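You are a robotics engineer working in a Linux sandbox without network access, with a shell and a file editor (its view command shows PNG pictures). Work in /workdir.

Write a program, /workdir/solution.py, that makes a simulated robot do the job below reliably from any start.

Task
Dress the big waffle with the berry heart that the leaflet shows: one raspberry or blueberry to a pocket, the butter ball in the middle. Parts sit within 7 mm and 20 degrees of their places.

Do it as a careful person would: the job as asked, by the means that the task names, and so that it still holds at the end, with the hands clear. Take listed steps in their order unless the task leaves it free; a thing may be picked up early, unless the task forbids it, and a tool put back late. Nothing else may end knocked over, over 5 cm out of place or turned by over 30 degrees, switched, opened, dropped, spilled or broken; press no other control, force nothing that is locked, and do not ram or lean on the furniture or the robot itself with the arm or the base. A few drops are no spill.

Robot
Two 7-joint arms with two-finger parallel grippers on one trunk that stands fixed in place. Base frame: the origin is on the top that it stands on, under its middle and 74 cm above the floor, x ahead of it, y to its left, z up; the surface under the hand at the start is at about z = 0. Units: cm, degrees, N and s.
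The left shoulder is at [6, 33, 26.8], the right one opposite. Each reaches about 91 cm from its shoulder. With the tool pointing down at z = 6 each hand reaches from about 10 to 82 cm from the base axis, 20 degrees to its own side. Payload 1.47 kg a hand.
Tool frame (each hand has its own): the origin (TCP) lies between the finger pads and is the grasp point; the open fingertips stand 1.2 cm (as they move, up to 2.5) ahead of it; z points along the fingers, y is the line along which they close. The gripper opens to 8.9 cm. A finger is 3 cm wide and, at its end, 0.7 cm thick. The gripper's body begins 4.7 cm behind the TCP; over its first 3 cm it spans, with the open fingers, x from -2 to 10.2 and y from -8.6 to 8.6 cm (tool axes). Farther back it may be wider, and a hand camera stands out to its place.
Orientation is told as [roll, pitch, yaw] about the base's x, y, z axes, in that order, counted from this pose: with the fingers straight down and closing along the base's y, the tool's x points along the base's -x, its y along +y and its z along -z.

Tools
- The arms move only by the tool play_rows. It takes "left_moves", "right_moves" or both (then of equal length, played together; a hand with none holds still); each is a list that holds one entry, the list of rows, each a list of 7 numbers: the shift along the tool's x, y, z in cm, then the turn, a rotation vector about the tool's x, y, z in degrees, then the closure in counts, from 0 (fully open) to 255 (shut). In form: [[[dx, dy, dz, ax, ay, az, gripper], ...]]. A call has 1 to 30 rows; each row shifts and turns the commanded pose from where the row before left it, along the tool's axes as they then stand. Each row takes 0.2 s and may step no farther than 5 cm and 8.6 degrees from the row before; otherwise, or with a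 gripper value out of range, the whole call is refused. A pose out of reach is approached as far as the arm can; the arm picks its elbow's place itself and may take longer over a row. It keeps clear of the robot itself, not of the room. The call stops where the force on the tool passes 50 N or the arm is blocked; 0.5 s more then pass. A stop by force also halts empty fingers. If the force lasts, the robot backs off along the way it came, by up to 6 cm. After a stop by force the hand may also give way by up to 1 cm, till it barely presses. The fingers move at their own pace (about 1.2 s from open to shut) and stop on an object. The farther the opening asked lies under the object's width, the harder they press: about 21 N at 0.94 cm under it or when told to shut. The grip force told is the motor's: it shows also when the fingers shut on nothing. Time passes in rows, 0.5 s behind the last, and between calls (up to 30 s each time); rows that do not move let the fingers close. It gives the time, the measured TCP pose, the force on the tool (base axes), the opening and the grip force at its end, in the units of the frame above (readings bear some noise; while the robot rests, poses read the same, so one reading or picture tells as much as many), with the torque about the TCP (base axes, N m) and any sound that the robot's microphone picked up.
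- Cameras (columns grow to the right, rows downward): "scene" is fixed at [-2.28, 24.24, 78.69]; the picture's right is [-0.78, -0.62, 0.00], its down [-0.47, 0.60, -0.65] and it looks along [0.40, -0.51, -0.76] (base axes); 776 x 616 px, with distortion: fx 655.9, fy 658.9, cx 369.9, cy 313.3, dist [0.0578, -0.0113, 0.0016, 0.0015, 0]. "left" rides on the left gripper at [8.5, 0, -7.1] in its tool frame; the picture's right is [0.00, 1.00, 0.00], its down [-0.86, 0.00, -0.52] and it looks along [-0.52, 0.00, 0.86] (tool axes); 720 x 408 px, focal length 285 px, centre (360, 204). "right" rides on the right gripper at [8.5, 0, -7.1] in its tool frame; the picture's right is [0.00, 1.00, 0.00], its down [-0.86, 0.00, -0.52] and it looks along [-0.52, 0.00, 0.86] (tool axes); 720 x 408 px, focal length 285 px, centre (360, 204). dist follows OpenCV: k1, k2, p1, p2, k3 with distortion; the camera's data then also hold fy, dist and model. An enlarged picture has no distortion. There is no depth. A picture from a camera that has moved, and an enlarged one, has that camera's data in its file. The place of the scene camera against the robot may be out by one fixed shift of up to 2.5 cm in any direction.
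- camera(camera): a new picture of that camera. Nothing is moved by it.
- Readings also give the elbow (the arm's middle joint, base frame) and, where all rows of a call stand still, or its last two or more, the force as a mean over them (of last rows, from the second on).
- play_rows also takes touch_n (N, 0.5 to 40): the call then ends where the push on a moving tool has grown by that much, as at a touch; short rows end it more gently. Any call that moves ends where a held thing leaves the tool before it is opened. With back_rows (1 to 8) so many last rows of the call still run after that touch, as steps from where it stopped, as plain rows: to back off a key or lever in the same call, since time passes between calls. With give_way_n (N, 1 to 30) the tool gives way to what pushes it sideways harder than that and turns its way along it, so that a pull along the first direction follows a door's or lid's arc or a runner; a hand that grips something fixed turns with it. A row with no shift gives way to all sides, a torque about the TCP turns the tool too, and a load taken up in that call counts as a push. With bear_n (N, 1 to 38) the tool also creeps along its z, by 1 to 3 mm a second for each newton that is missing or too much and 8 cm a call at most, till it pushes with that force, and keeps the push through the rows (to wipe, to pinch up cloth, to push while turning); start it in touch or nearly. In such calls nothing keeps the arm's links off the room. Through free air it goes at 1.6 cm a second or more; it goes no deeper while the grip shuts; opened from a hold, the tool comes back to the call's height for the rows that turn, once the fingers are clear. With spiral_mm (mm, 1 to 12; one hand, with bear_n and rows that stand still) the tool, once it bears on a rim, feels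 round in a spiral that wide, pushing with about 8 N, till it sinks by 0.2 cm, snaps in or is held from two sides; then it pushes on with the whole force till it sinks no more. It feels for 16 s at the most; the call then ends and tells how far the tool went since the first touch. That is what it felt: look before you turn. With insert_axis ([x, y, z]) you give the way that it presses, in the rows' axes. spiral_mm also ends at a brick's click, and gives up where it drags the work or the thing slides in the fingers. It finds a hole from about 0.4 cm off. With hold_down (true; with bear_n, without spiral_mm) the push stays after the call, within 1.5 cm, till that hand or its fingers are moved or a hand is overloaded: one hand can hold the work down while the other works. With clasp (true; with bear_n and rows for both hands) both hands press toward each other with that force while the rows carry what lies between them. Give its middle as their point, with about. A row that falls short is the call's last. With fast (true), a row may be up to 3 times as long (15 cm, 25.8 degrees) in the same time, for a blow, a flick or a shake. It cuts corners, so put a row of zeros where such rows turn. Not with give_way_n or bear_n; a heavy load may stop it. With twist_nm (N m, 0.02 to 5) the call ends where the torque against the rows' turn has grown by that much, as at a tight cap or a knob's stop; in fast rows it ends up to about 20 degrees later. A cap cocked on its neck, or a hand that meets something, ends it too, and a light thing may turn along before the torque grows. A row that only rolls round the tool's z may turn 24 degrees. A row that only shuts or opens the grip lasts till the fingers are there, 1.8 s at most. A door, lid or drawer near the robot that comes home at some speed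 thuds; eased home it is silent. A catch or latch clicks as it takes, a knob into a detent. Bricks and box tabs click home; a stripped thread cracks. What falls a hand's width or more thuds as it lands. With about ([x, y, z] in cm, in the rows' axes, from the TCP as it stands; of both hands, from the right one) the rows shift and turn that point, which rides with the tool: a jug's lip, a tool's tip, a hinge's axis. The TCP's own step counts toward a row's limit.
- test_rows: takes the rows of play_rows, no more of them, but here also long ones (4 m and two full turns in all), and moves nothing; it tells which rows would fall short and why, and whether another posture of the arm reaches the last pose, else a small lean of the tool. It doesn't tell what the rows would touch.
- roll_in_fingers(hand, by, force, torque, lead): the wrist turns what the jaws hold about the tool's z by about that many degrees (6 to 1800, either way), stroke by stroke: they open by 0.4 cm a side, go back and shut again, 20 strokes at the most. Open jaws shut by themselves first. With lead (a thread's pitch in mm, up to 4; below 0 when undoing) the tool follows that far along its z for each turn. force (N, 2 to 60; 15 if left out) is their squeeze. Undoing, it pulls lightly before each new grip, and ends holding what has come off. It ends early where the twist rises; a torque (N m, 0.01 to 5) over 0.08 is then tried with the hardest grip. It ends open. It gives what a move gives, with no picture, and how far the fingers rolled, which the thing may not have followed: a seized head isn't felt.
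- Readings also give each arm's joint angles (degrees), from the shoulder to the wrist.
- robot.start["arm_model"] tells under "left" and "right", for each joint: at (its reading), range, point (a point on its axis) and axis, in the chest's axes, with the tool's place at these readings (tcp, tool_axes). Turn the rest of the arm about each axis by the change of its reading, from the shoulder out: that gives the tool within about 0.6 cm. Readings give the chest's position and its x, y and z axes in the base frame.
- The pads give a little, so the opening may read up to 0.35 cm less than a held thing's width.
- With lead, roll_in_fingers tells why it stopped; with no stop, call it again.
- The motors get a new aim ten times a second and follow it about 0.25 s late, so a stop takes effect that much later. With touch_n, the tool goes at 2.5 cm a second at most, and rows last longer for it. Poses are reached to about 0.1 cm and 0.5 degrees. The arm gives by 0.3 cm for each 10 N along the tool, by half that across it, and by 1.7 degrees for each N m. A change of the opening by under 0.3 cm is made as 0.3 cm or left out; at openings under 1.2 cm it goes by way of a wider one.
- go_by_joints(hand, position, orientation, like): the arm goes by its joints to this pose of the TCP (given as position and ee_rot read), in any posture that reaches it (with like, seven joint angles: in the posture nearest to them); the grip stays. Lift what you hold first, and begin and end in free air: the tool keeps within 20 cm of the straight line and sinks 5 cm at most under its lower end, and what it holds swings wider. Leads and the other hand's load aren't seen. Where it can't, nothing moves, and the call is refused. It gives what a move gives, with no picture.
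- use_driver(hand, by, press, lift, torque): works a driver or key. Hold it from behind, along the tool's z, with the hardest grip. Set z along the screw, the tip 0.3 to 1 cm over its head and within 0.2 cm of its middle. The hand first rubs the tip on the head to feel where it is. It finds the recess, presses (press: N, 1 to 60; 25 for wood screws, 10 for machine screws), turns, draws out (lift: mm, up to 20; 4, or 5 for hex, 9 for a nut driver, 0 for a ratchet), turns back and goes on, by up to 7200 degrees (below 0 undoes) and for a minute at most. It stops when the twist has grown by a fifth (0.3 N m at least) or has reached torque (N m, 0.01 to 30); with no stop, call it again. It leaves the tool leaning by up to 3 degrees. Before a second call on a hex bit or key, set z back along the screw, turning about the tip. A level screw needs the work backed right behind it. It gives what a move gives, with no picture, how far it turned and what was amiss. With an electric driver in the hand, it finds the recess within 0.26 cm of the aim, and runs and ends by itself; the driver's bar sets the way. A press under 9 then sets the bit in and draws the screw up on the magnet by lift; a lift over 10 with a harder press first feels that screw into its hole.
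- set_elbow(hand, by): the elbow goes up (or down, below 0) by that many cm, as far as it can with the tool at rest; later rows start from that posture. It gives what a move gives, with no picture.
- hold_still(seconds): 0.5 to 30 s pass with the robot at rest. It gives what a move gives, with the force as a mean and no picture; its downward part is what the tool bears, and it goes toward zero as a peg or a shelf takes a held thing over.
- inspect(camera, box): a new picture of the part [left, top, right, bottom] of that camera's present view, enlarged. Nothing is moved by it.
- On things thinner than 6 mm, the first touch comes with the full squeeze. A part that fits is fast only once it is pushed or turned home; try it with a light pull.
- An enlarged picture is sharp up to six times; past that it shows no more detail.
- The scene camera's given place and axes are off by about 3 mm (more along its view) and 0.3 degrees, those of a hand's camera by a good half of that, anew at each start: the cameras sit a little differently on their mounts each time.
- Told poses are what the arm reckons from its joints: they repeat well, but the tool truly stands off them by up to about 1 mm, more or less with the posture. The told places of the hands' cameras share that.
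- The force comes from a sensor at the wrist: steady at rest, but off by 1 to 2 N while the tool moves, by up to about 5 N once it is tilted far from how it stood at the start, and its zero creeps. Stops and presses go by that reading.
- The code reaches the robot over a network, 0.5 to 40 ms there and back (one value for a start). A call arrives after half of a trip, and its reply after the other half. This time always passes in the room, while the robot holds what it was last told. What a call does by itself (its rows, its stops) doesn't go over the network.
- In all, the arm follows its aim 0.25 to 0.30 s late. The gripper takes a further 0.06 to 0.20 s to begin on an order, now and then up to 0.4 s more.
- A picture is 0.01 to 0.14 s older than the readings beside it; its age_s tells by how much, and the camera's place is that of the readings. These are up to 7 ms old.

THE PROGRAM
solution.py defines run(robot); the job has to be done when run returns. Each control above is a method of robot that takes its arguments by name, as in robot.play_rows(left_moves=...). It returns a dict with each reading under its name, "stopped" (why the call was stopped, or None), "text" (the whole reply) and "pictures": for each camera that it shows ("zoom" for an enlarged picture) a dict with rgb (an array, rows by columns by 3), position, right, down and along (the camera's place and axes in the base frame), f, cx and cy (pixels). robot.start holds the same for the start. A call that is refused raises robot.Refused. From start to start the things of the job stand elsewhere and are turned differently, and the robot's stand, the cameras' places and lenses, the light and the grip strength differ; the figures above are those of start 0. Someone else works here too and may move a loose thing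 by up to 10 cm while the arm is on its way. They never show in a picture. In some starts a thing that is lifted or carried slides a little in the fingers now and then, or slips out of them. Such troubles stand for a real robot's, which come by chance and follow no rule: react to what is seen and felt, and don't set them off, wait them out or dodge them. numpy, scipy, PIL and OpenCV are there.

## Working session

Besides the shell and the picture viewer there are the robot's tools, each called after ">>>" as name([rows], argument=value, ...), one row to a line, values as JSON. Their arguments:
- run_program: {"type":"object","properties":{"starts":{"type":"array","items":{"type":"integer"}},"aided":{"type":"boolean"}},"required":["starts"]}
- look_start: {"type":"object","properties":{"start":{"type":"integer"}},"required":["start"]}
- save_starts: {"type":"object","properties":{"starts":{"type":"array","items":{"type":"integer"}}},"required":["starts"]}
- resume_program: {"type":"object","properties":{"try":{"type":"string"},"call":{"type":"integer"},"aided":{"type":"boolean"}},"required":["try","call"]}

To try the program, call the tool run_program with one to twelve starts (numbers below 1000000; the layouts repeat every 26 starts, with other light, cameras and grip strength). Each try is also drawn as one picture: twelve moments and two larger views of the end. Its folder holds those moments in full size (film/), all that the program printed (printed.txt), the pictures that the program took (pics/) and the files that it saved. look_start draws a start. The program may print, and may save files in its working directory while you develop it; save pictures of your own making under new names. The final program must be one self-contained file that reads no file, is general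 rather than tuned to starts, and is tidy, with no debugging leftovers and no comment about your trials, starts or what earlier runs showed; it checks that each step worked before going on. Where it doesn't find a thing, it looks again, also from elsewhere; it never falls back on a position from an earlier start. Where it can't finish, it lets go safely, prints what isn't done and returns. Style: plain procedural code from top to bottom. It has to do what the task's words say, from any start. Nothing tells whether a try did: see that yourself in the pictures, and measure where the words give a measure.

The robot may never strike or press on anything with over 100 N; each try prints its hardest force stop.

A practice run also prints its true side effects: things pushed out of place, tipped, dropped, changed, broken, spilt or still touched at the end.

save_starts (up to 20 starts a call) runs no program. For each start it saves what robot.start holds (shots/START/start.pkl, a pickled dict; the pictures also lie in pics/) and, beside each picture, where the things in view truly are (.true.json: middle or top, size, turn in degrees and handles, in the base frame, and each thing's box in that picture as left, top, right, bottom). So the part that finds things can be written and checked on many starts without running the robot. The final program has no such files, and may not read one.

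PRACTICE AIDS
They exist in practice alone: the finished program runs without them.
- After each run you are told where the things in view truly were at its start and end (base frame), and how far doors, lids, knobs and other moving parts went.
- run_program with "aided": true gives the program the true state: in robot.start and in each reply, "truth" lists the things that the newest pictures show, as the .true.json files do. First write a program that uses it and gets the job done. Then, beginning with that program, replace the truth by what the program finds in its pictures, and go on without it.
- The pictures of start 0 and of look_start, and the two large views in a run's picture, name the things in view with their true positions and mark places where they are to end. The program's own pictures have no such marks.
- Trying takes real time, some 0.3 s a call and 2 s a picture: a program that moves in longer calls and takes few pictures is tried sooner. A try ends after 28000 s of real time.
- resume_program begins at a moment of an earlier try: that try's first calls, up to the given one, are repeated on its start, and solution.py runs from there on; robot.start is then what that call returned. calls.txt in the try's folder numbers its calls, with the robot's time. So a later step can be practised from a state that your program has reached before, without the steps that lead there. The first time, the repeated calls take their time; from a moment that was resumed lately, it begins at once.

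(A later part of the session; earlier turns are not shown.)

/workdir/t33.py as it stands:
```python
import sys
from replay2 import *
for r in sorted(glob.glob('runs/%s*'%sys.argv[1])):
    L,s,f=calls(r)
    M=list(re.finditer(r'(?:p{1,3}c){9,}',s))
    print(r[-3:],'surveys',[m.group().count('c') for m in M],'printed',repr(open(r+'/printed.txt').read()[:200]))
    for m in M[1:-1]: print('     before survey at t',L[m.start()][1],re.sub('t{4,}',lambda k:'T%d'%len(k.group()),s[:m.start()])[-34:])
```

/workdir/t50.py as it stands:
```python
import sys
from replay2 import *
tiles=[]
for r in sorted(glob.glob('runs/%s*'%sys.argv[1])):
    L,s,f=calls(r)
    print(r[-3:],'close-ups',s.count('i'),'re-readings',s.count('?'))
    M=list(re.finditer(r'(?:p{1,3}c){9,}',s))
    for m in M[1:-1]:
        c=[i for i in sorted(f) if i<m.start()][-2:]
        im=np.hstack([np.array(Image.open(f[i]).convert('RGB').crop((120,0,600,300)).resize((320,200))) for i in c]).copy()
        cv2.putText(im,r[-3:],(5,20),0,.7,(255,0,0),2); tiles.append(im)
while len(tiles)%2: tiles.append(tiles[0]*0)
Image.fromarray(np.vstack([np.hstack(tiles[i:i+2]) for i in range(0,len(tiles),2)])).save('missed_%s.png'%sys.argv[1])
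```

View /workdir/missed_093.png

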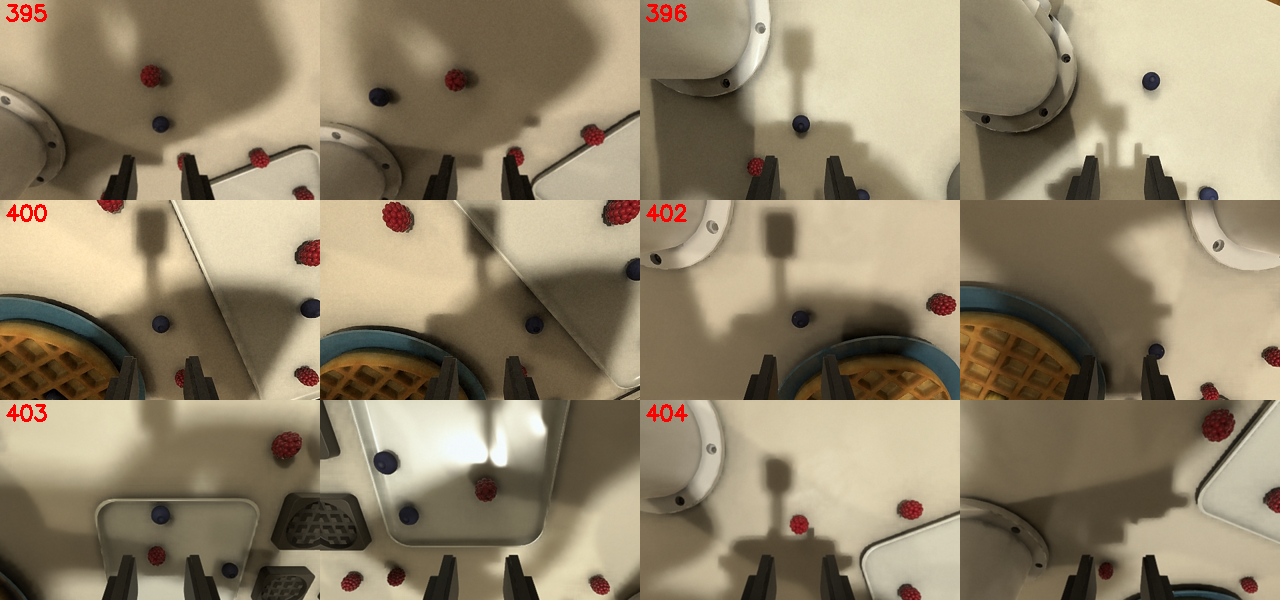

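>>> run_program(starts=[405,406,407,408,409,410,411,412,413,414,415,416])

```text
start 405: the program ran to its end; ended at 631 s after 505 calls; force stops 0; side effects: none; picture: runs/094_start405/film.png
truly, at the start (base frame, cm): raspberry middle [30.8, -13.4, 1.4], turned 141.0 degrees; raspberry middle [34.0, -20.6, 1.0], turned 162.0 degrees; raspberry middle [20.1, -30.9, 1.0], turned -99.0 degrees; blueberry middle [47.5, -7.3, 1.2], turned -125.0 degrees; raspberry middle [52.1, -16.6, 1.4], turned -19.0 degrees; blueberry middle [27.0, -12.4, 1.2], turned -35.0 degrees; raspberry middle [17.3, -35.6, 1.0], turned -12.0 degrees; raspberry middle [34.4, -7.5, 1.4], turned -165.0 degrees; blueberry middle [49.7, -22.7, 0.8], turned 4.0 degrees; butter ball middle [12.7, -15.0, 0.9], turned -147.0 degrees; blueberry middle [50.8, -12.0, 1.2], turned -8.0 degrees; raspberry middle [40.9, -25.4, 1.0], turned -137.0 degrees; raspberry middle [36.3, -25.5, 1.0], turned -142.0 degrees; blueberry middle [46.6, -26.7, 0.8], turned 91.0 degrees; raspberry middle [19.3, -1.2, 1.0], turned 134.0 degrees; raspberry middle [37.5, -11.5, 1.4], turned 64.0 degrees
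truly, at the end (base frame, cm): raspberry middle [38.6, -46.3, 3.4], turned -98.0 degrees; raspberry middle [41.3, -43.7, 3.4], turned -108.0 degrees; raspberry middle [38.6, -41.0, 3.4], turned -73.0 degrees; blueberry middle [38.6, -43.7, 3.2], turned -66.0 degrees; raspberry middle [30.5, -41.0, 3.4], turned -18.0 degrees; blueberry middle [35.9, -38.3, 3.2], turned 88.0 degrees; raspberry middle [41.3, -38.2, 3.4], turned -7.0 degrees; raspberry middle [33.2, -43.8, 3.4], turned -111.0 degrees; blueberry middle [38.5, -38.3, 3.2], turned 20.0 degrees; butter ball middle [35.9, -40.9, 3.3], turned -120.0 degrees; blueberry middle [33.2, -40.9, 3.2], turned 5.0 degrees; raspberry middle [35.9, -46.4, 3.4], turned -107.0 degrees; raspberry middle [38.5, -35.5, 3.4], turned -19.0 degrees; blueberry middle [35.8, -43.7, 3.2], turned 30.0 degrees; raspberry middle [35.9, -35.7, 3.4], turned 147.0 degrees; raspberry middle [33.1, -38.4, 3.4], turned 5.0 degrees

start 406: the program ran to its end; ended at 685 s after 575 calls; force stops 0; side effects: none; picture: runs/094_start406/film.png
truly, at the start (base frame, cm): raspberry middle [11.2, 1.2, 1.0], turned 84.0 degrees; raspberry middle [50.3, 8.5, 1.4], turned 112.0 degrees; raspberry middle [50.2, -11.1, 1.0], turned 173.0 degrees; blueberry middle [51.1, 2.2, 1.2], turned -127.0 degrees; raspberry middle [30.4, -4.3, 1.0], turned -115.0 degrees; blueberry middle [46.6, 6.1, 1.2], turned 146.0 degrees; raspberry middle [44.5, 2.4, 1.4], turned -176.0 degrees; raspberry middle [17.4, 10.7, 1.0], turned -64.0 degrees; blueberry middle [25.0, 11.8, 1.2], turned -106.0 degrees; butter ball middle [52.0, -3.1, 0.9], turned 85.0 degrees; blueberry middle [46.8, -5.1, 0.8], turned 57.0 degrees; raspberry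 middle [37.0, -3.7, 1.0], turned -132.0 degrees; raspberry middle [14.2, -10.8, 1.0], turned 107.0 degrees; blueberry middle [26.1, 7.6, 1.2], turned 106.0 degrees; raspberry middle [41.9, -2.9, 1.0], turned 65.0 degrees; raspberry middle [42.5, 8.8, 1.4], turned 8.0 degrees
truly, at the end (base frame, cm): raspberry middle [41.3, -18.2, 3.4], turned 26.0 degrees; raspberry middle [30.5, -21.0, 3.4], turned 144.0 degrees; raspberry middle [35.9, -26.4, 3.4], turned -156.0 degrees; blueberry middle [33.1, -21.0, 3.2], turned 73.0 degrees; raspberry middle [41.1, -23.7, 3.4], turned 96.0 degrees; blueberry middle [38.6, -23.8, 3.2], turned 178.0 degrees; raspberry middle [33.1, -18.3, 3.4], turned -85.0 degrees; raspberry middle [38.5, -26.4, 3.4], turned -126.0 degrees; blueberry middle [35.8, -23.6, 3.2], turned -19.0 degrees; butter ball middle [35.9, -21.1, 3.3], turned 74.0 degrees; blueberry middle [38.6, -18.3, 3.2], turned 85.0 degrees; raspberry middle [38.5, -15.7, 3.4], turned 46.0 degrees; raspberry middle [38.6, -20.9, 3.4], turned 139.0 degrees; blueberry middle [35.9, -18.3, 3.2], turned 48.0 degrees; raspberry middle [35.9, -15.6, 3.4], turned 95.0 degrees; raspberry middle [33.1, -23.7, 3.4], turned 36.0 degrees

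start 407: the program ran to its end; ended at 696 s after 544 calls; force stops 0; side effects: none; picture: runs/094_start407/film.png
truly, at the start (base frame, cm): raspberry middle [43.4, 13.4, 1.4], turned -112.0 degrees; raspberry middle [48.3, 14.1, 1.4], turned -77.0 degrees; raspberry middle [9.7, 9.3, 1.0], turned 57.0 degrees; blueberry middle [45.1, 9.0, 1.2], turned -87.0 degrees; raspberry middle [13.8, 8.4, 1.0], turned 161.0 degrees; blueberry middle [46.3, -5.7, 0.8], turned 123.0 degrees; raspberry middle [51.3, 8.8, 1.4], turned 117.0 degrees; raspberry middle [46.3, 3.3, 1.4], turned -39.0 degrees; blueberry middle [31.5, 6.4, 1.2], turned -163.0 degrees; butter ball middle [50.8, -4.3, 0.9], turned -5.0 degrees; blueberry middle [40.5, -3.5, 0.8], turned 58.0 degrees; raspberry middle [14.3, 2.4, 1.0], turned -119.0 degrees; raspberry middle [24.6, 4.3, 1.4], turned 93.0 degrees; blueberry middle [11.6, -10.5, 0.8], turned -9.0 degrees; raspberry middle [19.1, -10.2, 1.0], turned -37.0 degrees; raspberry middle [31.7, -6.3, 1.0], turned 147.0 degrees
truly, at the end (base frame, cm): raspberry middle [33.2, -18.3, 3.4], turned 180.0 degrees; raspberry middle [30.5, -21.0, 3.4], turned -36.0 degrees; raspberry middle [35.9, -15.6, 3.4], turned 86.0 degrees; blueberry middle [33.2, -20.9, 3.2], turned -108.0 degrees; raspberry middle [38.5, -26.3, 3.4], turned -81.0 degrees; blueberry middle [38.4, -23.6, 3.2], turned -29.0 degrees; raspberry middle [33.2, -23.6, 3.4], turned 147.0 degrees; raspberry middle [35.9, -26.4, 3.4], turned -36.0 degrees; blueberry middle [38.6, -18.3, 3.2], turned -135.0 degrees; butter ball middle [35.7, -21.0, 3.3], turned 9.0 degrees; blueberry middle [35.8, -23.7, 3.2], turned -3.0 degrees; raspberry middle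 [41.3, -18.3, 3.4], turned -89.0 degrees; raspberry middle [38.5, -15.5, 3.4], turned -177.0 degrees; blueberry middle [35.8, -18.2, 3.2], turned 132.0 degrees; raspberry middle [38.6, -20.9, 3.4], turned -96.0 degrees; raspberry middle [41.1, -23.8, 3.4], turned -1.0 degrees

start 408: the program ran to its end; ended at 659 s after 933 calls; force stops 0; side effects: none; picture: runs/094_start408/film.png
truly, at the start (base frame, cm): raspberry middle [50.5, -9.2, 1.0], turned 90.0 degrees; raspberry middle [49.7, 4.6, 1.4], turned -84.0 degrees; raspberry middle [15.5, -7.7, 1.0], turned -179.0 degrees; blueberry middle [38.0, 10.7, 1.2], turned 109.0 degrees; raspberry middle [17.0, -13.9, 1.0], turned 138.0 degrees; blueberry middle [39.4, -3.9, 0.8], turned -91.0 degrees; raspberry middle [8.7, 8.7, 1.0], turned -152.0 degrees; raspberry middle [23.1, -3.7, 1.0], turned -70.0 degrees; blueberry middle [28.5, 7.6, 1.2], turned 11.0 degrees; butter ball middle [46.2, 12.5, 1.3], turned 148.0 degrees; blueberry middle [9.9, 18.7, 0.8], turned 34.0 degrees; raspberry middle [29.5, -5.7, 1.0], turned 19.0 degrees; raspberry middle [43.4, -4.9, 1.0], turned 116.0 degrees; blueberry middle [30.5, 11.4, 1.2], turned 68.0 degrees; raspberry middle [19.0, 9.4, 1.0], turned -25.0 degrees; raspberry middle [49.9, -0.7, 1.0], turned -5.0 degrees
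truly, at the end (base frame, cm): raspberry middle [33.2, -18.3, 3.4], turned 29.0 degrees; raspberry middle [30.5, -20.9, 3.4], turned -49.0 degrees; raspberry middle [41.3, -18.3, 3.4], turned -164.0 degrees; blueberry middle [33.2, -20.9, 3.2], turned 141.0 degrees; raspberry middle [38.5, -21.1, 3.4], turned 169.0 degrees; blueberry middle [35.8, -18.3, 3.2], turned -152.0 degrees; raspberry middle [35.8, -15.6, 3.4], turned 165.0 degrees; raspberry middle [41.1, -23.8, 3.4], turned 142.0 degrees; blueberry middle [35.9, -23.6, 3.2], turned 128.0 degrees; butter ball middle [35.9, -21.0, 3.3], turned 173.0 degrees; blueberry middle [38.6, -23.6, 3.2], turned 73.0 degrees; raspberry middle [38.5, -15.6, 3.4], turned -42.0 degrees; raspberry middle [35.9, -26.4, 3.4], turned 144.0 degrees; blueberry middle [38.6, -18.3, 3.2], turned 99.0 degrees; raspberry middle [38.6, -26.5, 3.4], turned -87.0 degrees; raspberry middle [33.1, -23.8, 3.4], turned -96.0 degrees

start 409: the program ran to its end; ended at 648 s after 524 calls; force stops 0; side effects: none; picture: runs/094_start409/film.png
truly, at the start (base frame, cm): raspberry middle [45.1, -10.0, 1.4], turned -146.0 degrees; raspberry middle [11.6, -23.9, 1.0], turned 67.0 degrees; raspberry middle [44.9, -21.4, 1.0], turned 152.0 degrees; blueberry middle [31.2, -16.2, 1.2], turned -58.0 degrees; raspberry middle [15.6, -14.5, 1.0], turned -12.0 degrees; blueberry middle [25.5, -20.4, 0.8], turned -149.0 degrees; raspberry middle [49.0, -16.5, 1.4], turned -22.0 degrees; raspberry middle [49.5, -10.3, 1.4], turned 6.0 degrees; blueberry middle [47.2, -26.7, 0.8], turned 66.0 degrees; butter ball middle [40.5, -20.7, 0.9], turned -168.0 degrees; blueberry middle [40.8, -15.4, 1.2], turned 48.0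 degrees; raspberry middle [7.5, -21.2, 1.0], turned -83.0 degrees; raspberry middle [22.6, -24.9, 1.0], turned 25.0 degrees; blueberry middle [50.3, -33.3, 0.8], turned 82.0 degrees; raspberry middle [21.1, -17.5, 1.0], turned 178.0 degrees; raspberry middle [35.9, -23.4, 1.0], turned 20.0 degrees
truly, at the end (base frame, cm): raspberry middle [35.9, -46.4, 3.4], turned -114.0 degrees; raspberry middle [38.6, -35.7, 3.4], turned 34.0 degrees; raspberry middle [35.7, -35.6, 3.4], turned 64.0 degrees; blueberry middle [35.9, -43.7, 3.2], turned -120.0 degrees; raspberry middle [41.2, -38.3, 3.4], turned 18.0 degrees; blueberry middle [35.9, -38.3, 3.2], turned 31.0 degrees; raspberry middle [33.2, -38.3, 3.4], turned -22.0 degrees; raspberry middle [33.2, -43.8, 3.4], turned -54.0 degrees; blueberry middle [38.6, -43.8, 3.2], turned -83.0 degrees; butter ball middle [35.8, -41.1, 3.3], turned -167.0 degrees; blueberry middle [38.7, -38.3, 3.2], turned 75.0 degrees; raspberry middle [30.5, -41.0, 3.4], turned -37.0 degrees; raspberry middle [38.5, -41.1, 3.4], turned 55.0 degrees; blueberry middle [33.2, -41.0, 3.2], turned -71.0 degrees; raspberry middle [41.3, -43.7, 3.4], turned 0.0 degrees; raspberry middle [38.5, -46.4, 3.4], turned -40.0 degrees

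start 410: the program ran to its end; ended at 540 s after 424 calls; force stops 0; side effects: none; picture: runs/094_start410/film.png
truly, at the start (base frame, cm): raspberry middle [41.5, -9.2, 1.4], turned -71.0 degrees; raspberry middle [34.7, -24.6, 1.0], turned 164.0 degrees; raspberry middle [51.3, -22.1, 1.0], turned -43.0 degrees; blueberry middle [21.9, -20.8, 0.8], turned 25.0 degrees; raspberry middle [27.6, -9.2, 1.4], turned 97.0 degrees; blueberry middle [36.7, -8.5, 1.2], turned -8.0 degrees; raspberry middle [30.6, -26.4, 1.0], turned -178.0 degrees; raspberry middle [51.6, -26.6, 1.0], turned 3.0 degrees; blueberry middle [48.6, -10.4, 1.2], turned -15.0 degrees; butter ball middle [49.6, -6.6, 1.3], turned -24.0 degrees; blueberry middle [14.0, -13.8, 0.8], turned 25.0 degrees; raspberry middle [18.4, -14.1, 1.0], turned 177.0 degrees; raspberry middle [34.9, -16.3, 1.4], turned -12.0 degrees; blueberry middle [38.6, -22.1, 0.8], turned 11.0 degrees; raspberry middle [26.1, -13.0, 1.4], turned -172.0 degrees; raspberry middle [44.4, -14.7, 1.4], turned 152.0 degrees
truly, at the end (base frame, cm): raspberry middle [33.2, -38.3, 3.4], turned -37.0 degrees; raspberry middle [38.4, -35.6, 3.4], turned 103.0 degrees; raspberry middle [30.4, -41.0, 3.4], turned 138.0 degrees; blueberry middle [35.8, -38.2, 3.2], turned -110.0 degrees; raspberry middle [38.5, -46.4, 3.4], turned -143.0 degrees; blueberry middle [38.5, -43.7, 3.2], turned 24.0 degrees; raspberry middle [41.2, -38.3, 3.4], turned 36.0 degrees; raspberry middle [33.1, -43.7, 3.4], turned -72.0 degrees; blueberry middle [33.3, -41.0, 3.2], turned 15.0 degrees; butter ball middle [35.8, -41.0, 3.3], turned -19.0 degrees; blueberry middle [35.9, -43.6, 3.2], turned 145.0 degrees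; raspberry middle [38.6, -41.0, 3.4], turned -151.0 degrees; raspberry middle [35.7, -35.6, 3.4], turned 0.0 degrees; blueberry middle [38.6, -38.3, 3.2], turned -74.0 degrees; raspberry middle [41.1, -43.7, 3.4], turned 35.0 degrees; raspberry middle [35.8, -46.4, 3.4], turned -180.0 degrees

start 411: the program ran to its end; ended at 620 s after 501 calls; force stops 0; side effects: none; picture: runs/094_start411/film.png
truly, at the start (base frame, cm): raspberry middle [34.0, -11.5, 1.4], turned -32.0 degrees; raspberry middle [7.2, -21.3, 1.0], turned -70.0 degrees; raspberry middle [51.4, -17.1, 1.4], turned 125.0 degrees; blueberry middle [51.2, -35.6, 0.8], turned 43.0 degrees; raspberry middle [36.5, -25.2, 1.0], turned 20.0 degrees; blueberry middle [46.8, -6.6, 1.2], turned 13.0 degrees; raspberry middle [21.0, -13.1, 1.0], turned -155.0 degrees; raspberry middle [15.5, -12.3, 1.0], turned -71.0 degrees; blueberry middle [15.2, -5.7, 0.8], turned 1.0 degrees; butter ball middle [41.4, -16.3, 1.3], turned -96.0 degrees; blueberry middle [45.7, -14.2, 1.2], turned -46.0 degrees; raspberry middle [51.5, -25.4, 1.0], turned -120.0 degrees; raspberry middle [12.5, -20.5, 1.0], turned 106.0 degrees; blueberry middle [27.2, -24.2, 0.8], turned -105.0 degrees; raspberry middle [18.0, -36.7, 1.0], turned 60.0 degrees; raspberry middle [19.8, -28.5, 1.0], turned -99.0 degrees
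truly, at the end (base frame, cm): raspberry middle [33.2, -38.4, 3.4], turned -90.0 degrees; raspberry middle [38.4, -35.6, 3.4], turned -55.0 degrees; raspberry middle [30.5, -41.0, 3.4], turned 155.0 degrees; blueberry middle [38.5, -43.7, 3.2], turned -120.0 degrees; raspberry middle [35.8, -35.7, 3.4], turned 50.0 degrees; blueberry middle [33.1, -40.9, 3.2], turned -73.0 degrees; raspberry middle [41.2, -38.4, 3.4], turned 26.0 degrees; raspberry middle [38.6, -40.9, 3.4], turned -38.0 degrees; blueberry middle [35.9, -43.7, 3.2], turned 89.0 degrees; butter ball middle [35.8, -41.1, 3.3], turned -97.0 degrees; blueberry middle [38.6, -38.2, 3.2], turned -15.0 degrees; raspberry middle [33.1, -43.8, 3.4], turned -108.0 degrees; raspberry middle [35.9, -46.4, 3.4], turned 94.0 degrees; blueberry middle [35.8, -38.2, 3.2], turned 20.0 degrees; raspberry middle [38.5, -46.4, 3.4], turned -176.0 degrees; raspberry middle [41.3, -43.6, 3.4], turned -64.0 degrees

start 412: the program ran to its end; ended at 634 s after 494 calls; force stops 0; side effects: none; picture: runs/094_start412/film.png
truly, at the start (base frame, cm): raspberry middle [21.2, -34.4, 1.0], turned 108.0 degrees; raspberry middle [37.2, -6.1, 1.4], turned 53.0 degrees; raspberry middle [18.6, -26.6, 1.0], turned -137.0 degrees; blueberry middle [51.1, -8.6, 1.2], turned -178.0 degrees; raspberry middle [41.6, -11.8, 1.4], turned 56.0 degrees; blueberry middle [29.9, -23.4, 0.8], turned -57.0 degrees; raspberry middle [10.4, -20.7, 1.0], turned 25.0 degrees; raspberry middle [30.3, -7.2, 1.4], turned -125.0 degrees; blueberry middle [48.5, -18.1, 1.2], turned -171.0 degrees; butter ball middle [50.3, -30.3, 0.9], turned -24.0 degrees; blueberry middle [50.4, -34.7, 0.8], turned 178.0 degrees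; raspberry middle [37.1, -22.7, 1.0], turned 106.0 degrees; raspberry middle [36.3, -15.9, 1.4], turned -172.0 degrees; blueberry middle [41.1, -26.1, 0.8], turned 30.0 degrees; raspberry middle [18.6, -21.7, 1.0], turned -72.0 degrees; raspberry middle [25.6, -18.3, 1.4], turned -162.0 degrees
truly, at the end (base frame, cm): raspberry middle [38.5, -41.1, 3.4], turned 144.0 degrees; raspberry middle [33.2, -43.8, 3.4], turned -36.0 degrees; raspberry middle [38.5, -46.3, 3.4], turned -22.0 degrees; blueberry middle [33.1, -41.1, 3.2], turned 179.0 degrees; raspberry middle [30.5, -41.0, 3.4], turned 86.0 degrees; blueberry middle [35.9, -38.3, 3.2], turned -119.0 degrees; raspberry middle [38.5, -35.6, 3.4], turned 161.0 degrees; raspberry middle [33.2, -38.2, 3.4], turned 144.0 degrees; blueberry middle [38.5, -43.7, 3.2], turned 101.0 degrees; butter ball middle [35.9, -41.1, 3.3], turned 2.0 degrees; blueberry middle [38.5, -38.3, 3.2], turned 12.0 degrees; raspberry middle [35.8, -35.6, 3.4], turned 121.0 degrees; raspberry middle [35.9, -46.4, 3.4], turned -144.0 degrees; blueberry middle [35.8, -43.7, 3.2], turned 152.0 degrees; raspberry middle [41.1, -38.2, 3.4], turned 139.0 degrees; raspberry middle [41.3, -43.7, 3.4], turned 108.0 degrees

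start 413: the program ran to its end; ended at 544 s after 443 calls; force stops 0; side effects: none; picture: runs/094_start413/film.png
truly, at the start (base frame, cm): raspberry middle [4.4, -9.6, 1.0], turned -75.0 degrees; raspberry middle [8.7, -15.7, 1.0], turned -49.0 degrees; raspberry middle [50.4, -7.3, 1.4], turned 78.0 degrees; blueberry middle [13.0, -9.8, 0.8], turned -44.0 degrees; raspberry middle [39.9, -18.5, 1.0], turned 4.0 degrees; blueberry middle [32.7, -9.6, 1.2], turned 22.0 degrees; raspberry middle [15.3, -16.7, 1.0], turned -71.0 degrees; raspberry middle [45.5, -3.1, 1.4], turned -120.0 degrees; blueberry middle [41.8, -12.0, 1.2], turned 151.0 degrees; butter ball middle [34.8, -20.8, 0.9], turned 41.0 degrees; blueberry middle [51.1, -19.9, 0.8], turned -75.0 degrees; raspberry middle [45.8, -11.7, 1.4], turned 75.0 degrees; raspberry middle [51.8, -12.9, 1.4], turned -172.0 degrees; blueberry middle [45.5, -21.1, 0.8], turned -130.0 degrees; raspberry middle [30.5, -20.5, 1.0], turned -27.0 degrees; raspberry middle [14.5, -26.8, 1.0], turned -124.0 degrees
truly, at the end (base frame, cm): raspberry middle [41.2, -38.7, 3.4], turned -62.0 degrees; raspberry middle [38.6, -36.0, 3.4], turned -19.0 degrees; raspberry middle [30.5, -35.9, 3.4], turned 76.0 degrees; blueberry middle [35.9, -33.3, 3.2], turned -121.0 degrees; raspberry middle [35.9, -30.7, 3.4], turned 37.0 degrees; blueberry middle [35.9, -38.8, 3.2], turned -40.0 degrees; raspberry middle [41.3, -33.3, 3.4], turned -38.0 degrees; raspberry middle [33.2, -33.3, 3.4], turned -107.0 degrees; blueberry middle [38.4, -38.7, 3.2], turned 45.0 degrees; butter ball middle [35.8, -36.0, 3.3], turned 71.0 degrees; blueberry middle [33.1, -36.0, 3.2], turned -61.0 degrees;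 raspberry middle [35.8, -41.4, 3.4], turned 73.0 degrees; raspberry middle [33.2, -38.7, 3.4], turned -156.0 degrees; blueberry middle [38.6, -33.3, 3.2], turned -101.0 degrees; raspberry middle [38.5, -30.5, 3.4], turned 90.0 degrees; raspberry middle [38.6, -41.4, 3.4], turned -172.0 degrees

start 414: the program ran to its end; ended at 629 s after 495 calls; force stops 0; side effects: none; picture: runs/094_start414/film.png
truly, at the start (base frame, cm): raspberry middle [15.4, -12.2, 1.0], turned 26.0 degrees; raspberry middle [45.6, -2.3, 1.4], turned 167.0 degrees; raspberry middle [14.9, -1.9, 1.0], turned 42.0 degrees; blueberry middle [18.5, -16.5, 0.8], turned 25.0 degrees; raspberry middle [51.5, -26.6, 1.0], turned 178.0 degrees; blueberry middle [35.4, -5.6, 1.2], turned 91.0 degrees; raspberry middle [35.7, -20.1, 1.0], turned 152.0 degrees; raspberry middle [49.9, -7.4, 1.4], turned 20.0 degrees; blueberry middle [39.8, -19.4, 0.8], turned 127.0 degrees; butter ball middle [46.2, -5.9, 1.3], turned 3.0 degrees; blueberry middle [17.1, -25.7, 0.8], turned 66.0 degrees; raspberry middle [47.7, -18.6, 1.0], turned -4.0 degrees; raspberry middle [29.3, -8.6, 1.4], turned 132.0 degrees; blueberry middle [17.9, -7.7, 0.8], turned 39.0 degrees; raspberry middle [52.1, -1.9, 1.4], turned -162.0 degrees; raspberry middle [44.8, -11.8, 1.4], turned 108.0 degrees
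truly, at the end (base frame, cm): raspberry middle [38.6, -35.9, 3.4], turned 58.0 degrees; raspberry middle [33.2, -33.3, 3.4], turned 64.0 degrees; raspberry middle [41.2, -33.2, 3.4], turned 87.0 degrees; blueberry middle [35.8, -33.3, 3.2], turned -36.0 degrees; raspberry middle [35.9, -41.4, 3.4], turned -168.0 degrees; blueberry middle [33.1, -36.1, 3.2], turned 119.0 degrees; raspberry middle [41.3, -38.6, 3.4], turned -180.0 degrees; raspberry middle [33.1, -38.8, 3.4], turned -40.0 degrees; blueberry middle [38.6, -38.7, 3.2], turned 156.0 degrees; butter ball middle [35.8, -36.1, 3.3], turned -26.0 degrees; blueberry middle [35.8, -38.7, 3.2], turned -175.0 degrees; raspberry middle [38.5, -41.4, 3.4], turned -62.0 degrees; raspberry middle [38.5, -30.7, 3.4], turned 72.0 degrees; blueberry middle [38.5, -33.3, 3.2], turned -109.0 degrees; raspberry middle [30.4, -36.1, 3.4], turned -117.0 degrees; raspberry middle [35.8, -30.6, 3.4], turned -161.0 degrees

start 415: the program ran to its end; ended at 516 s after 415 calls; force stops 0; side effects: none; picture: runs/094_start415/film.png
truly, at the start (base frame, cm): raspberry middle [43.9, 1.9, 1.4], turned 62.0 degrees; raspberry middle [19.5, -18.0, 1.0], turned 82.0 degrees; raspberry middle [6.9, 2.8, 1.0], turned 49.0 degrees; blueberry middle [15.7, -8.2, 0.8], turned 10.0 degrees; raspberry middle [10.2, -11.4, 1.0], turned -62.0 degrees; blueberry middle [38.0, -13.5, 0.8], turned 42.0 degrees; raspberry middle [50.4, -7.0, 1.4], turned -33.0 degrees; raspberry middle [25.0, -16.5, 1.0], turned 123.0 degrees; blueberry middle [28.1, -2.0, 1.2], turned 40.0 degrees; butter ball middle [42.4, -14.8, 0.9], turned -72.0 degrees; blueberry middle [50.2, -24.8, 0.8], turned -162.0 degrees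; raspberry middle [50.3, 0.8, 1.4], turned -88.0 degrees; blueberry middle [23.5, -12.8, 0.8], turned -2.0 degrees; raspberry middle [30.7, -11.6, 1.0], turned 87.0 degrees; raspberry middle [40.2, -0.9, 1.4], turned 99.0 degrees; mini mould middle [41.8, 10.4, 0.7], turned -90.0 degrees
truly, at the end (base frame, cm): raspberry middle [33.2, -33.7, 3.4], turned 94.0 degrees; raspberry middle [38.6, -30.9, 3.4], turned 109.0 degrees; raspberry middle [35.8, -25.6, 3.4], turned -143.0 degrees; blueberry middle [35.8, -28.3, 3.2], turned 117.0 degrees; raspberry middle [41.3, -28.2, 3.4], turned -45.0 degrees; blueberry middle [38.6, -28.3, 3.2], turned 72.0 degrees; raspberry middle [33.1, -28.3, 3.4], turned 28.0 degrees; raspberry middle [41.2, -33.7, 3.4], turned -29.0 degrees; blueberry middle [38.6, -33.8, 3.2], turned 73.0 degrees; butter ball middle [35.8, -31.0, 3.3], turned -39.0 degrees; blueberry middle [33.2, -31.0, 3.2], turned -133.0 degrees; raspberry middle [30.4, -31.0, 3.4], turned -106.0 degrees; raspberry middle [38.5, -25.6, 3.4], turned -17.0 degrees; blueberry middle [35.8, -33.6, 3.2], turned -58.0 degrees; raspberry middle [38.5, -36.4, 3.4], turned 73.0 degrees; raspberry middle [35.9, -36.3, 3.4], turned 130.0 degrees

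start 416: the program ran to its end; ended at 528 s after 414 calls; force stops 0; side effects: none; picture: runs/094_start416/film.png
truly, at the start (base frame, cm): raspberry middle [30.7, -9.3, 1.4], turned -169.0 degrees; raspberry middle [36.4, -7.5, 1.4], turned 130.0 degrees; raspberry middle [43.9, -12.8, 1.4], turned -148.0 degrees; blueberry middle [47.8, -25.8, 0.8], turned 51.0 degrees; raspberry middle [19.2, -30.5, 1.0], turned 38.0 degrees; blueberry middle [11.4, -0.7, 0.8], turned 92.0 degrees; raspberry middle [37.4, -25.5, 1.0], turned 162.0 degrees; raspberry middle [50.5, -31.7, 1.0], turned 103.0 degrees; blueberry middle [30.1, -15.8, 1.2], turned 19.0 degrees; butter ball middle [50.1, -8.4, 1.3], turned 136.0 degrees; blueberry middle [41.4, -25.2, 0.8], turned 12.0 degrees; raspberry middle [26.2, -17.5, 1.4], turned 85.0 degrees; raspberry middle [16.9, -9.0, 1.0], turned 85.0 degrees; blueberry middle [40.3, -12.3, 1.2], turned -44.0 degrees; raspberry middle [30.2, -24.3, 1.0], turned 12.0 degrees; raspberry middle [50.5, -12.8, 1.4], turned -162.0 degrees
truly, at the end (base frame, cm): raspberry middle [35.9, -35.5, 3.4], turned -140.0 degrees; raspberry middle [35.9, -46.4, 3.4], turned 131.0 degrees; raspberry middle [33.1, -38.2, 3.4], turned -117.0 degrees; blueberry middle [33.1, -41.1, 3.2], turned 79.0 degrees; raspberry middle [38.5, -35.5, 3.4], turned 143.0 degrees; blueberry middle [35.8, -43.6, 3.2], turned 136.0 degrees; raspberry middle [38.5, -46.4, 3.4], turned 101.0 degrees; raspberry middle [33.2, -43.7, 3.4], turned 44.0 degrees; blueberry middle [35.8, -38.4, 3.2], turned -42.0 degrees; butter ball middle [35.9, -41.1, 3.3], turned 147.0 degrees; blueberry middle [38.5, -38.3, 3.2], turned 36.0 degrees;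 raspberry middle [38.6, -41.0, 3.4], turned -3.0 degrees; raspberry middle [41.2, -43.7, 3.4], turned 113.0 degrees; blueberry middle [38.5, -43.7, 3.2], turned 167.0 degrees; raspberry middle [41.1, -38.3, 3.4], turned -141.0 degrees; raspberry middle [30.4, -41.0, 3.4], turned -162.0 degrees
```

```bash
cd /workdir && cmp solution.py bak2/final_v4.py && echo "solution = v4" && python3 t33.py 094; python3 t50.py 094; python3 - <<'EOF'
s=open('meas093.py').read()
a=s.index('D={'); b=s.index('H={')
D='''D={405:((35.85,-41),"38.6 -46.3 41.3 -43.7 38.6 -41.0 38.6 -43.7 30.5 -41.0 35.9 -38.3 41.3 -38.2 33.2 -43.8 38.5 -38.3 35.9 -40.9 33.2 -40.9 35.9 -46.4 38.5 -35.5 35.8 -43.7 35.9 -35.7 33.1 -38.4"),
406:((35.85,-21),"41.3 -18.2 30.5 -21.0 35.9 -26.4 33.1 -21.0 41.1 -23.7 38.6 -23.8 33.1 -18.3 38.5 -26.4 35.8 -23.6 35.9 -21.1 38.6 -18.3 38.5 -15.7 38.6 -20.9 35.9 -18.3 35.9 -15.6 33.1 -23.7"),
407:((35.85,-21),"33.2 -18.3 30.5 -21.0 35.9 -15.6 33.2 -20.9 38.5 -26.3 38.4 -23.6 33.2 -23.6 35.9 -26.4 38.6 -18.3 35.7 -21.0 35.8 -23.7 41.3 -18.3 38.5 -15.5 35.8 -18.2 38.6 -20.9 41.1 -23.8"),
408:((35.85,-21),"33.2 -18.3 30.5 -20.9 41.3 -18.3 33.2 -20.9 38.5 -21.1 35.8 -18.3 35.8 -15.6 41.1 -23.8 35.9 -23.6 35.9 -21.0 38.6 -23.6 38.5 -15.6 35.9 -26.4 38.6 -18.3 38.6 -26.5 33.1 -23.8"),
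409:((35.85,-41),"35.9 -46.4 38.6 -35.7 35.7 -35.6 35.9 -43.7 41.2 -38.3 35.9 -38.3 33.2 -38.3 33.2 -43.8 38.6 -43.8 35.8 -41.1 38.7 -38.3 30.5 -41.0 38.5 -41.1 33.2 -41.0 41.3 -43.7 38.5 -46.4"),
410:((35.85,-41),"33.2 -38.3 38.4 -35.6 30.4 -41.0 35.8 -38.2 38.5 -46.4 38.5 -43.7 41.2 -38.3 33.1 -43.7 33.3 -41.0 35.8 -41.0 35.9 -43.6 38.6 -41.0 35.7 -35.6 38.6 -38.3 41.1 -43.7 35.8 -46.4"),
411:((35.85,-41),"33.2 -38.4 38.4 -35.6 30.5 -41.0 38.5 -43.7 35.8 -35.7 33.1 -40.9 41.2 -38.4 38.6 -40.9 35.9 -43.7 35.8 -41.1 38.6 -38.2 33.1 -43.8 35.9 -46.4 35.8 -38.2 38.5 -46.4 41.3 -43.6"),
412:((35.85,-41),"38.5 -41.1 33.2 -43.8 38.5 -46.3 33.1 -41.1 30.5 -41.0 35.9 -38.3 38.5 -35.6 33.2 -38.2 38.5 -43.7 35.9 -41.1 38.5 -38.3 35.8 -35.6 35.9 -46.4 35.8 -43.7 41.1 -38.2 41.3 -43.7"),
413:((35.85,-36),"41.2 -38.7 38.6 -36.0 30.5 -35.9 35.9 -33.3 35.9 -30.7 35.9 -38.8 41.3 -33.3 33.2 -33.3 38.4 -38.7 35.8 -36.0 33.1 -36.0 35.8 -41.4 33.2 -38.7 38.6 -33.3 38.5 -30.5 38.6 -41.4"),
414:((35.85,-36),"38.6 -35.9 33.2 -33.3 41.2 -33.2 35.8 -33.3 35.9 -41.4 33.1 -36.1 41.3 -38.6 33.1 -38.8 38.6 -38.7 35.8 -36.1 35.8 -38.7 38.5 -41.4 38.5 -30.7 38.5 -33.3 30.4 -36.1 35.8 -30.6"),
415:((35.85,-31),"33.2 -33.7 38.6 -30.9 35.8 -25.6 35.8 -28.3 41.3 -28.2 38.6 -28.3 33.1 -28.3 41.2 -33.7 38.6 -33.8 35.8 -31.0 33.2 -31.0 30.4 -31.0 38.5 -25.6 35.8 -33.6 38.5 -36.4 35.9 -36.3"),
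416:((35.85,-41),"35.9 -35.5 35.9 -46.4 33.1 -38.2 33.1 -41.1 38.5 -35.5 35.8 -43.6 38.5 -46.4 33.2 -43.7 35.8 -38.4 35.9 -41.1 38.5 -38.3 38.6 -41.0 41.2 -43.7 38.5 -43.7 41.1 -38.3 30.4 -41.0")}
'''
exec(s[:a]+D+s[b:])
EOF
grep -n -i -E "truth|open\(|pickle|start [0-9]|debug" solution.py | head
```

```text
solution = v4
405 surveys [9, 9, 9] printed ''
     before survey at t 525.3 ppppppppppppppppppppppppptpcppppjj
406 surveys [9, 9, 9] printed ''
     before survey at t 411.2 ppppppppppppppppppppppppptpcppppjj
407 surveys [9, 9, 9] printed ''
     before survey at t 121.9 ppppppppppppppppppppppppptpcppppjj
408 surveys [9, 9, 9] printed ''
     before survey at t 415.5 ppppppppppppppppppppppppptpcppppjj
409 surveys [9, 9, 9] printed ''
     before survey at t 255.3 pppppcT10pctpppppptppppppcT6pppppj
410 surveys [9, 9] printed ''
411 surveys [9, 9] printed ''
412 surveys [9, 9] printed ''
413 surveys [9, 9] printed ''
414 surveys [9, 9, 9] printed ''
     before survey at t 145.2 ppppppppppppppppppppppppptpcppppjj
415 surveys [9, 9] printed ''
416 surveys [9, 9] printed ''
405 close-ups 16 re-readings 0
406 close-ups 16 re-readings 0
407 close-ups 16 re-readings 0
408 close-ups 16 re-readings 0
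409 close-ups 16 re-readings 0
410 close-ups 16 re-readings 0
411 close-ups 16 re-readings 1
412 close-ups 16 re-readings 0
413 close-ups 16 re-readings 3
414 close-ups 16 re-readings 0
415 close-ups 16 re-readings 0
416 close-ups 16 re-readings 0
405 heart complete True worst 1.1 mm
406 heart complete True worst 1.5 mm
407 heart complete True worst 1.8 mm
408 heart complete True worst 1.8 mm
409 heart complete True worst 1.5 mm
410 heart complete True worst 1.5 mm
411 heart complete True worst 1.5 mm
412 heart complete True worst 1.8 mm
413 heart complete True worst 1.5 mm
414 heart complete True worst 1.1 mm
415 heart complete True worst 1.1 mm
416 heart complete True worst 1.5 mm
```

View /workdir/missed_094.png

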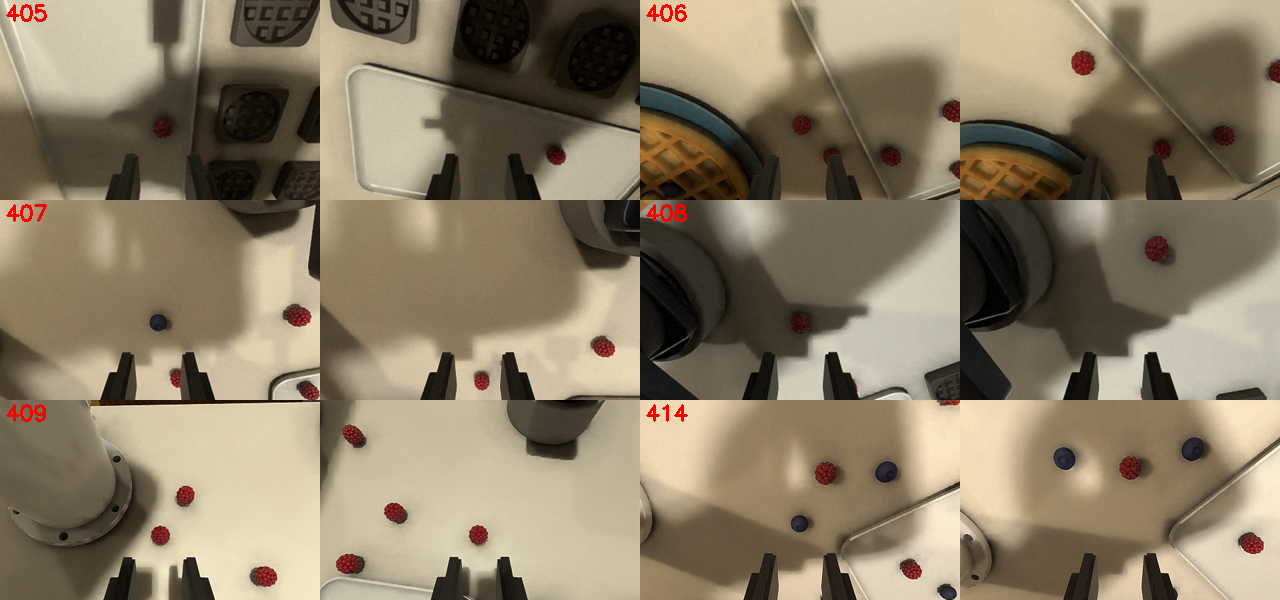

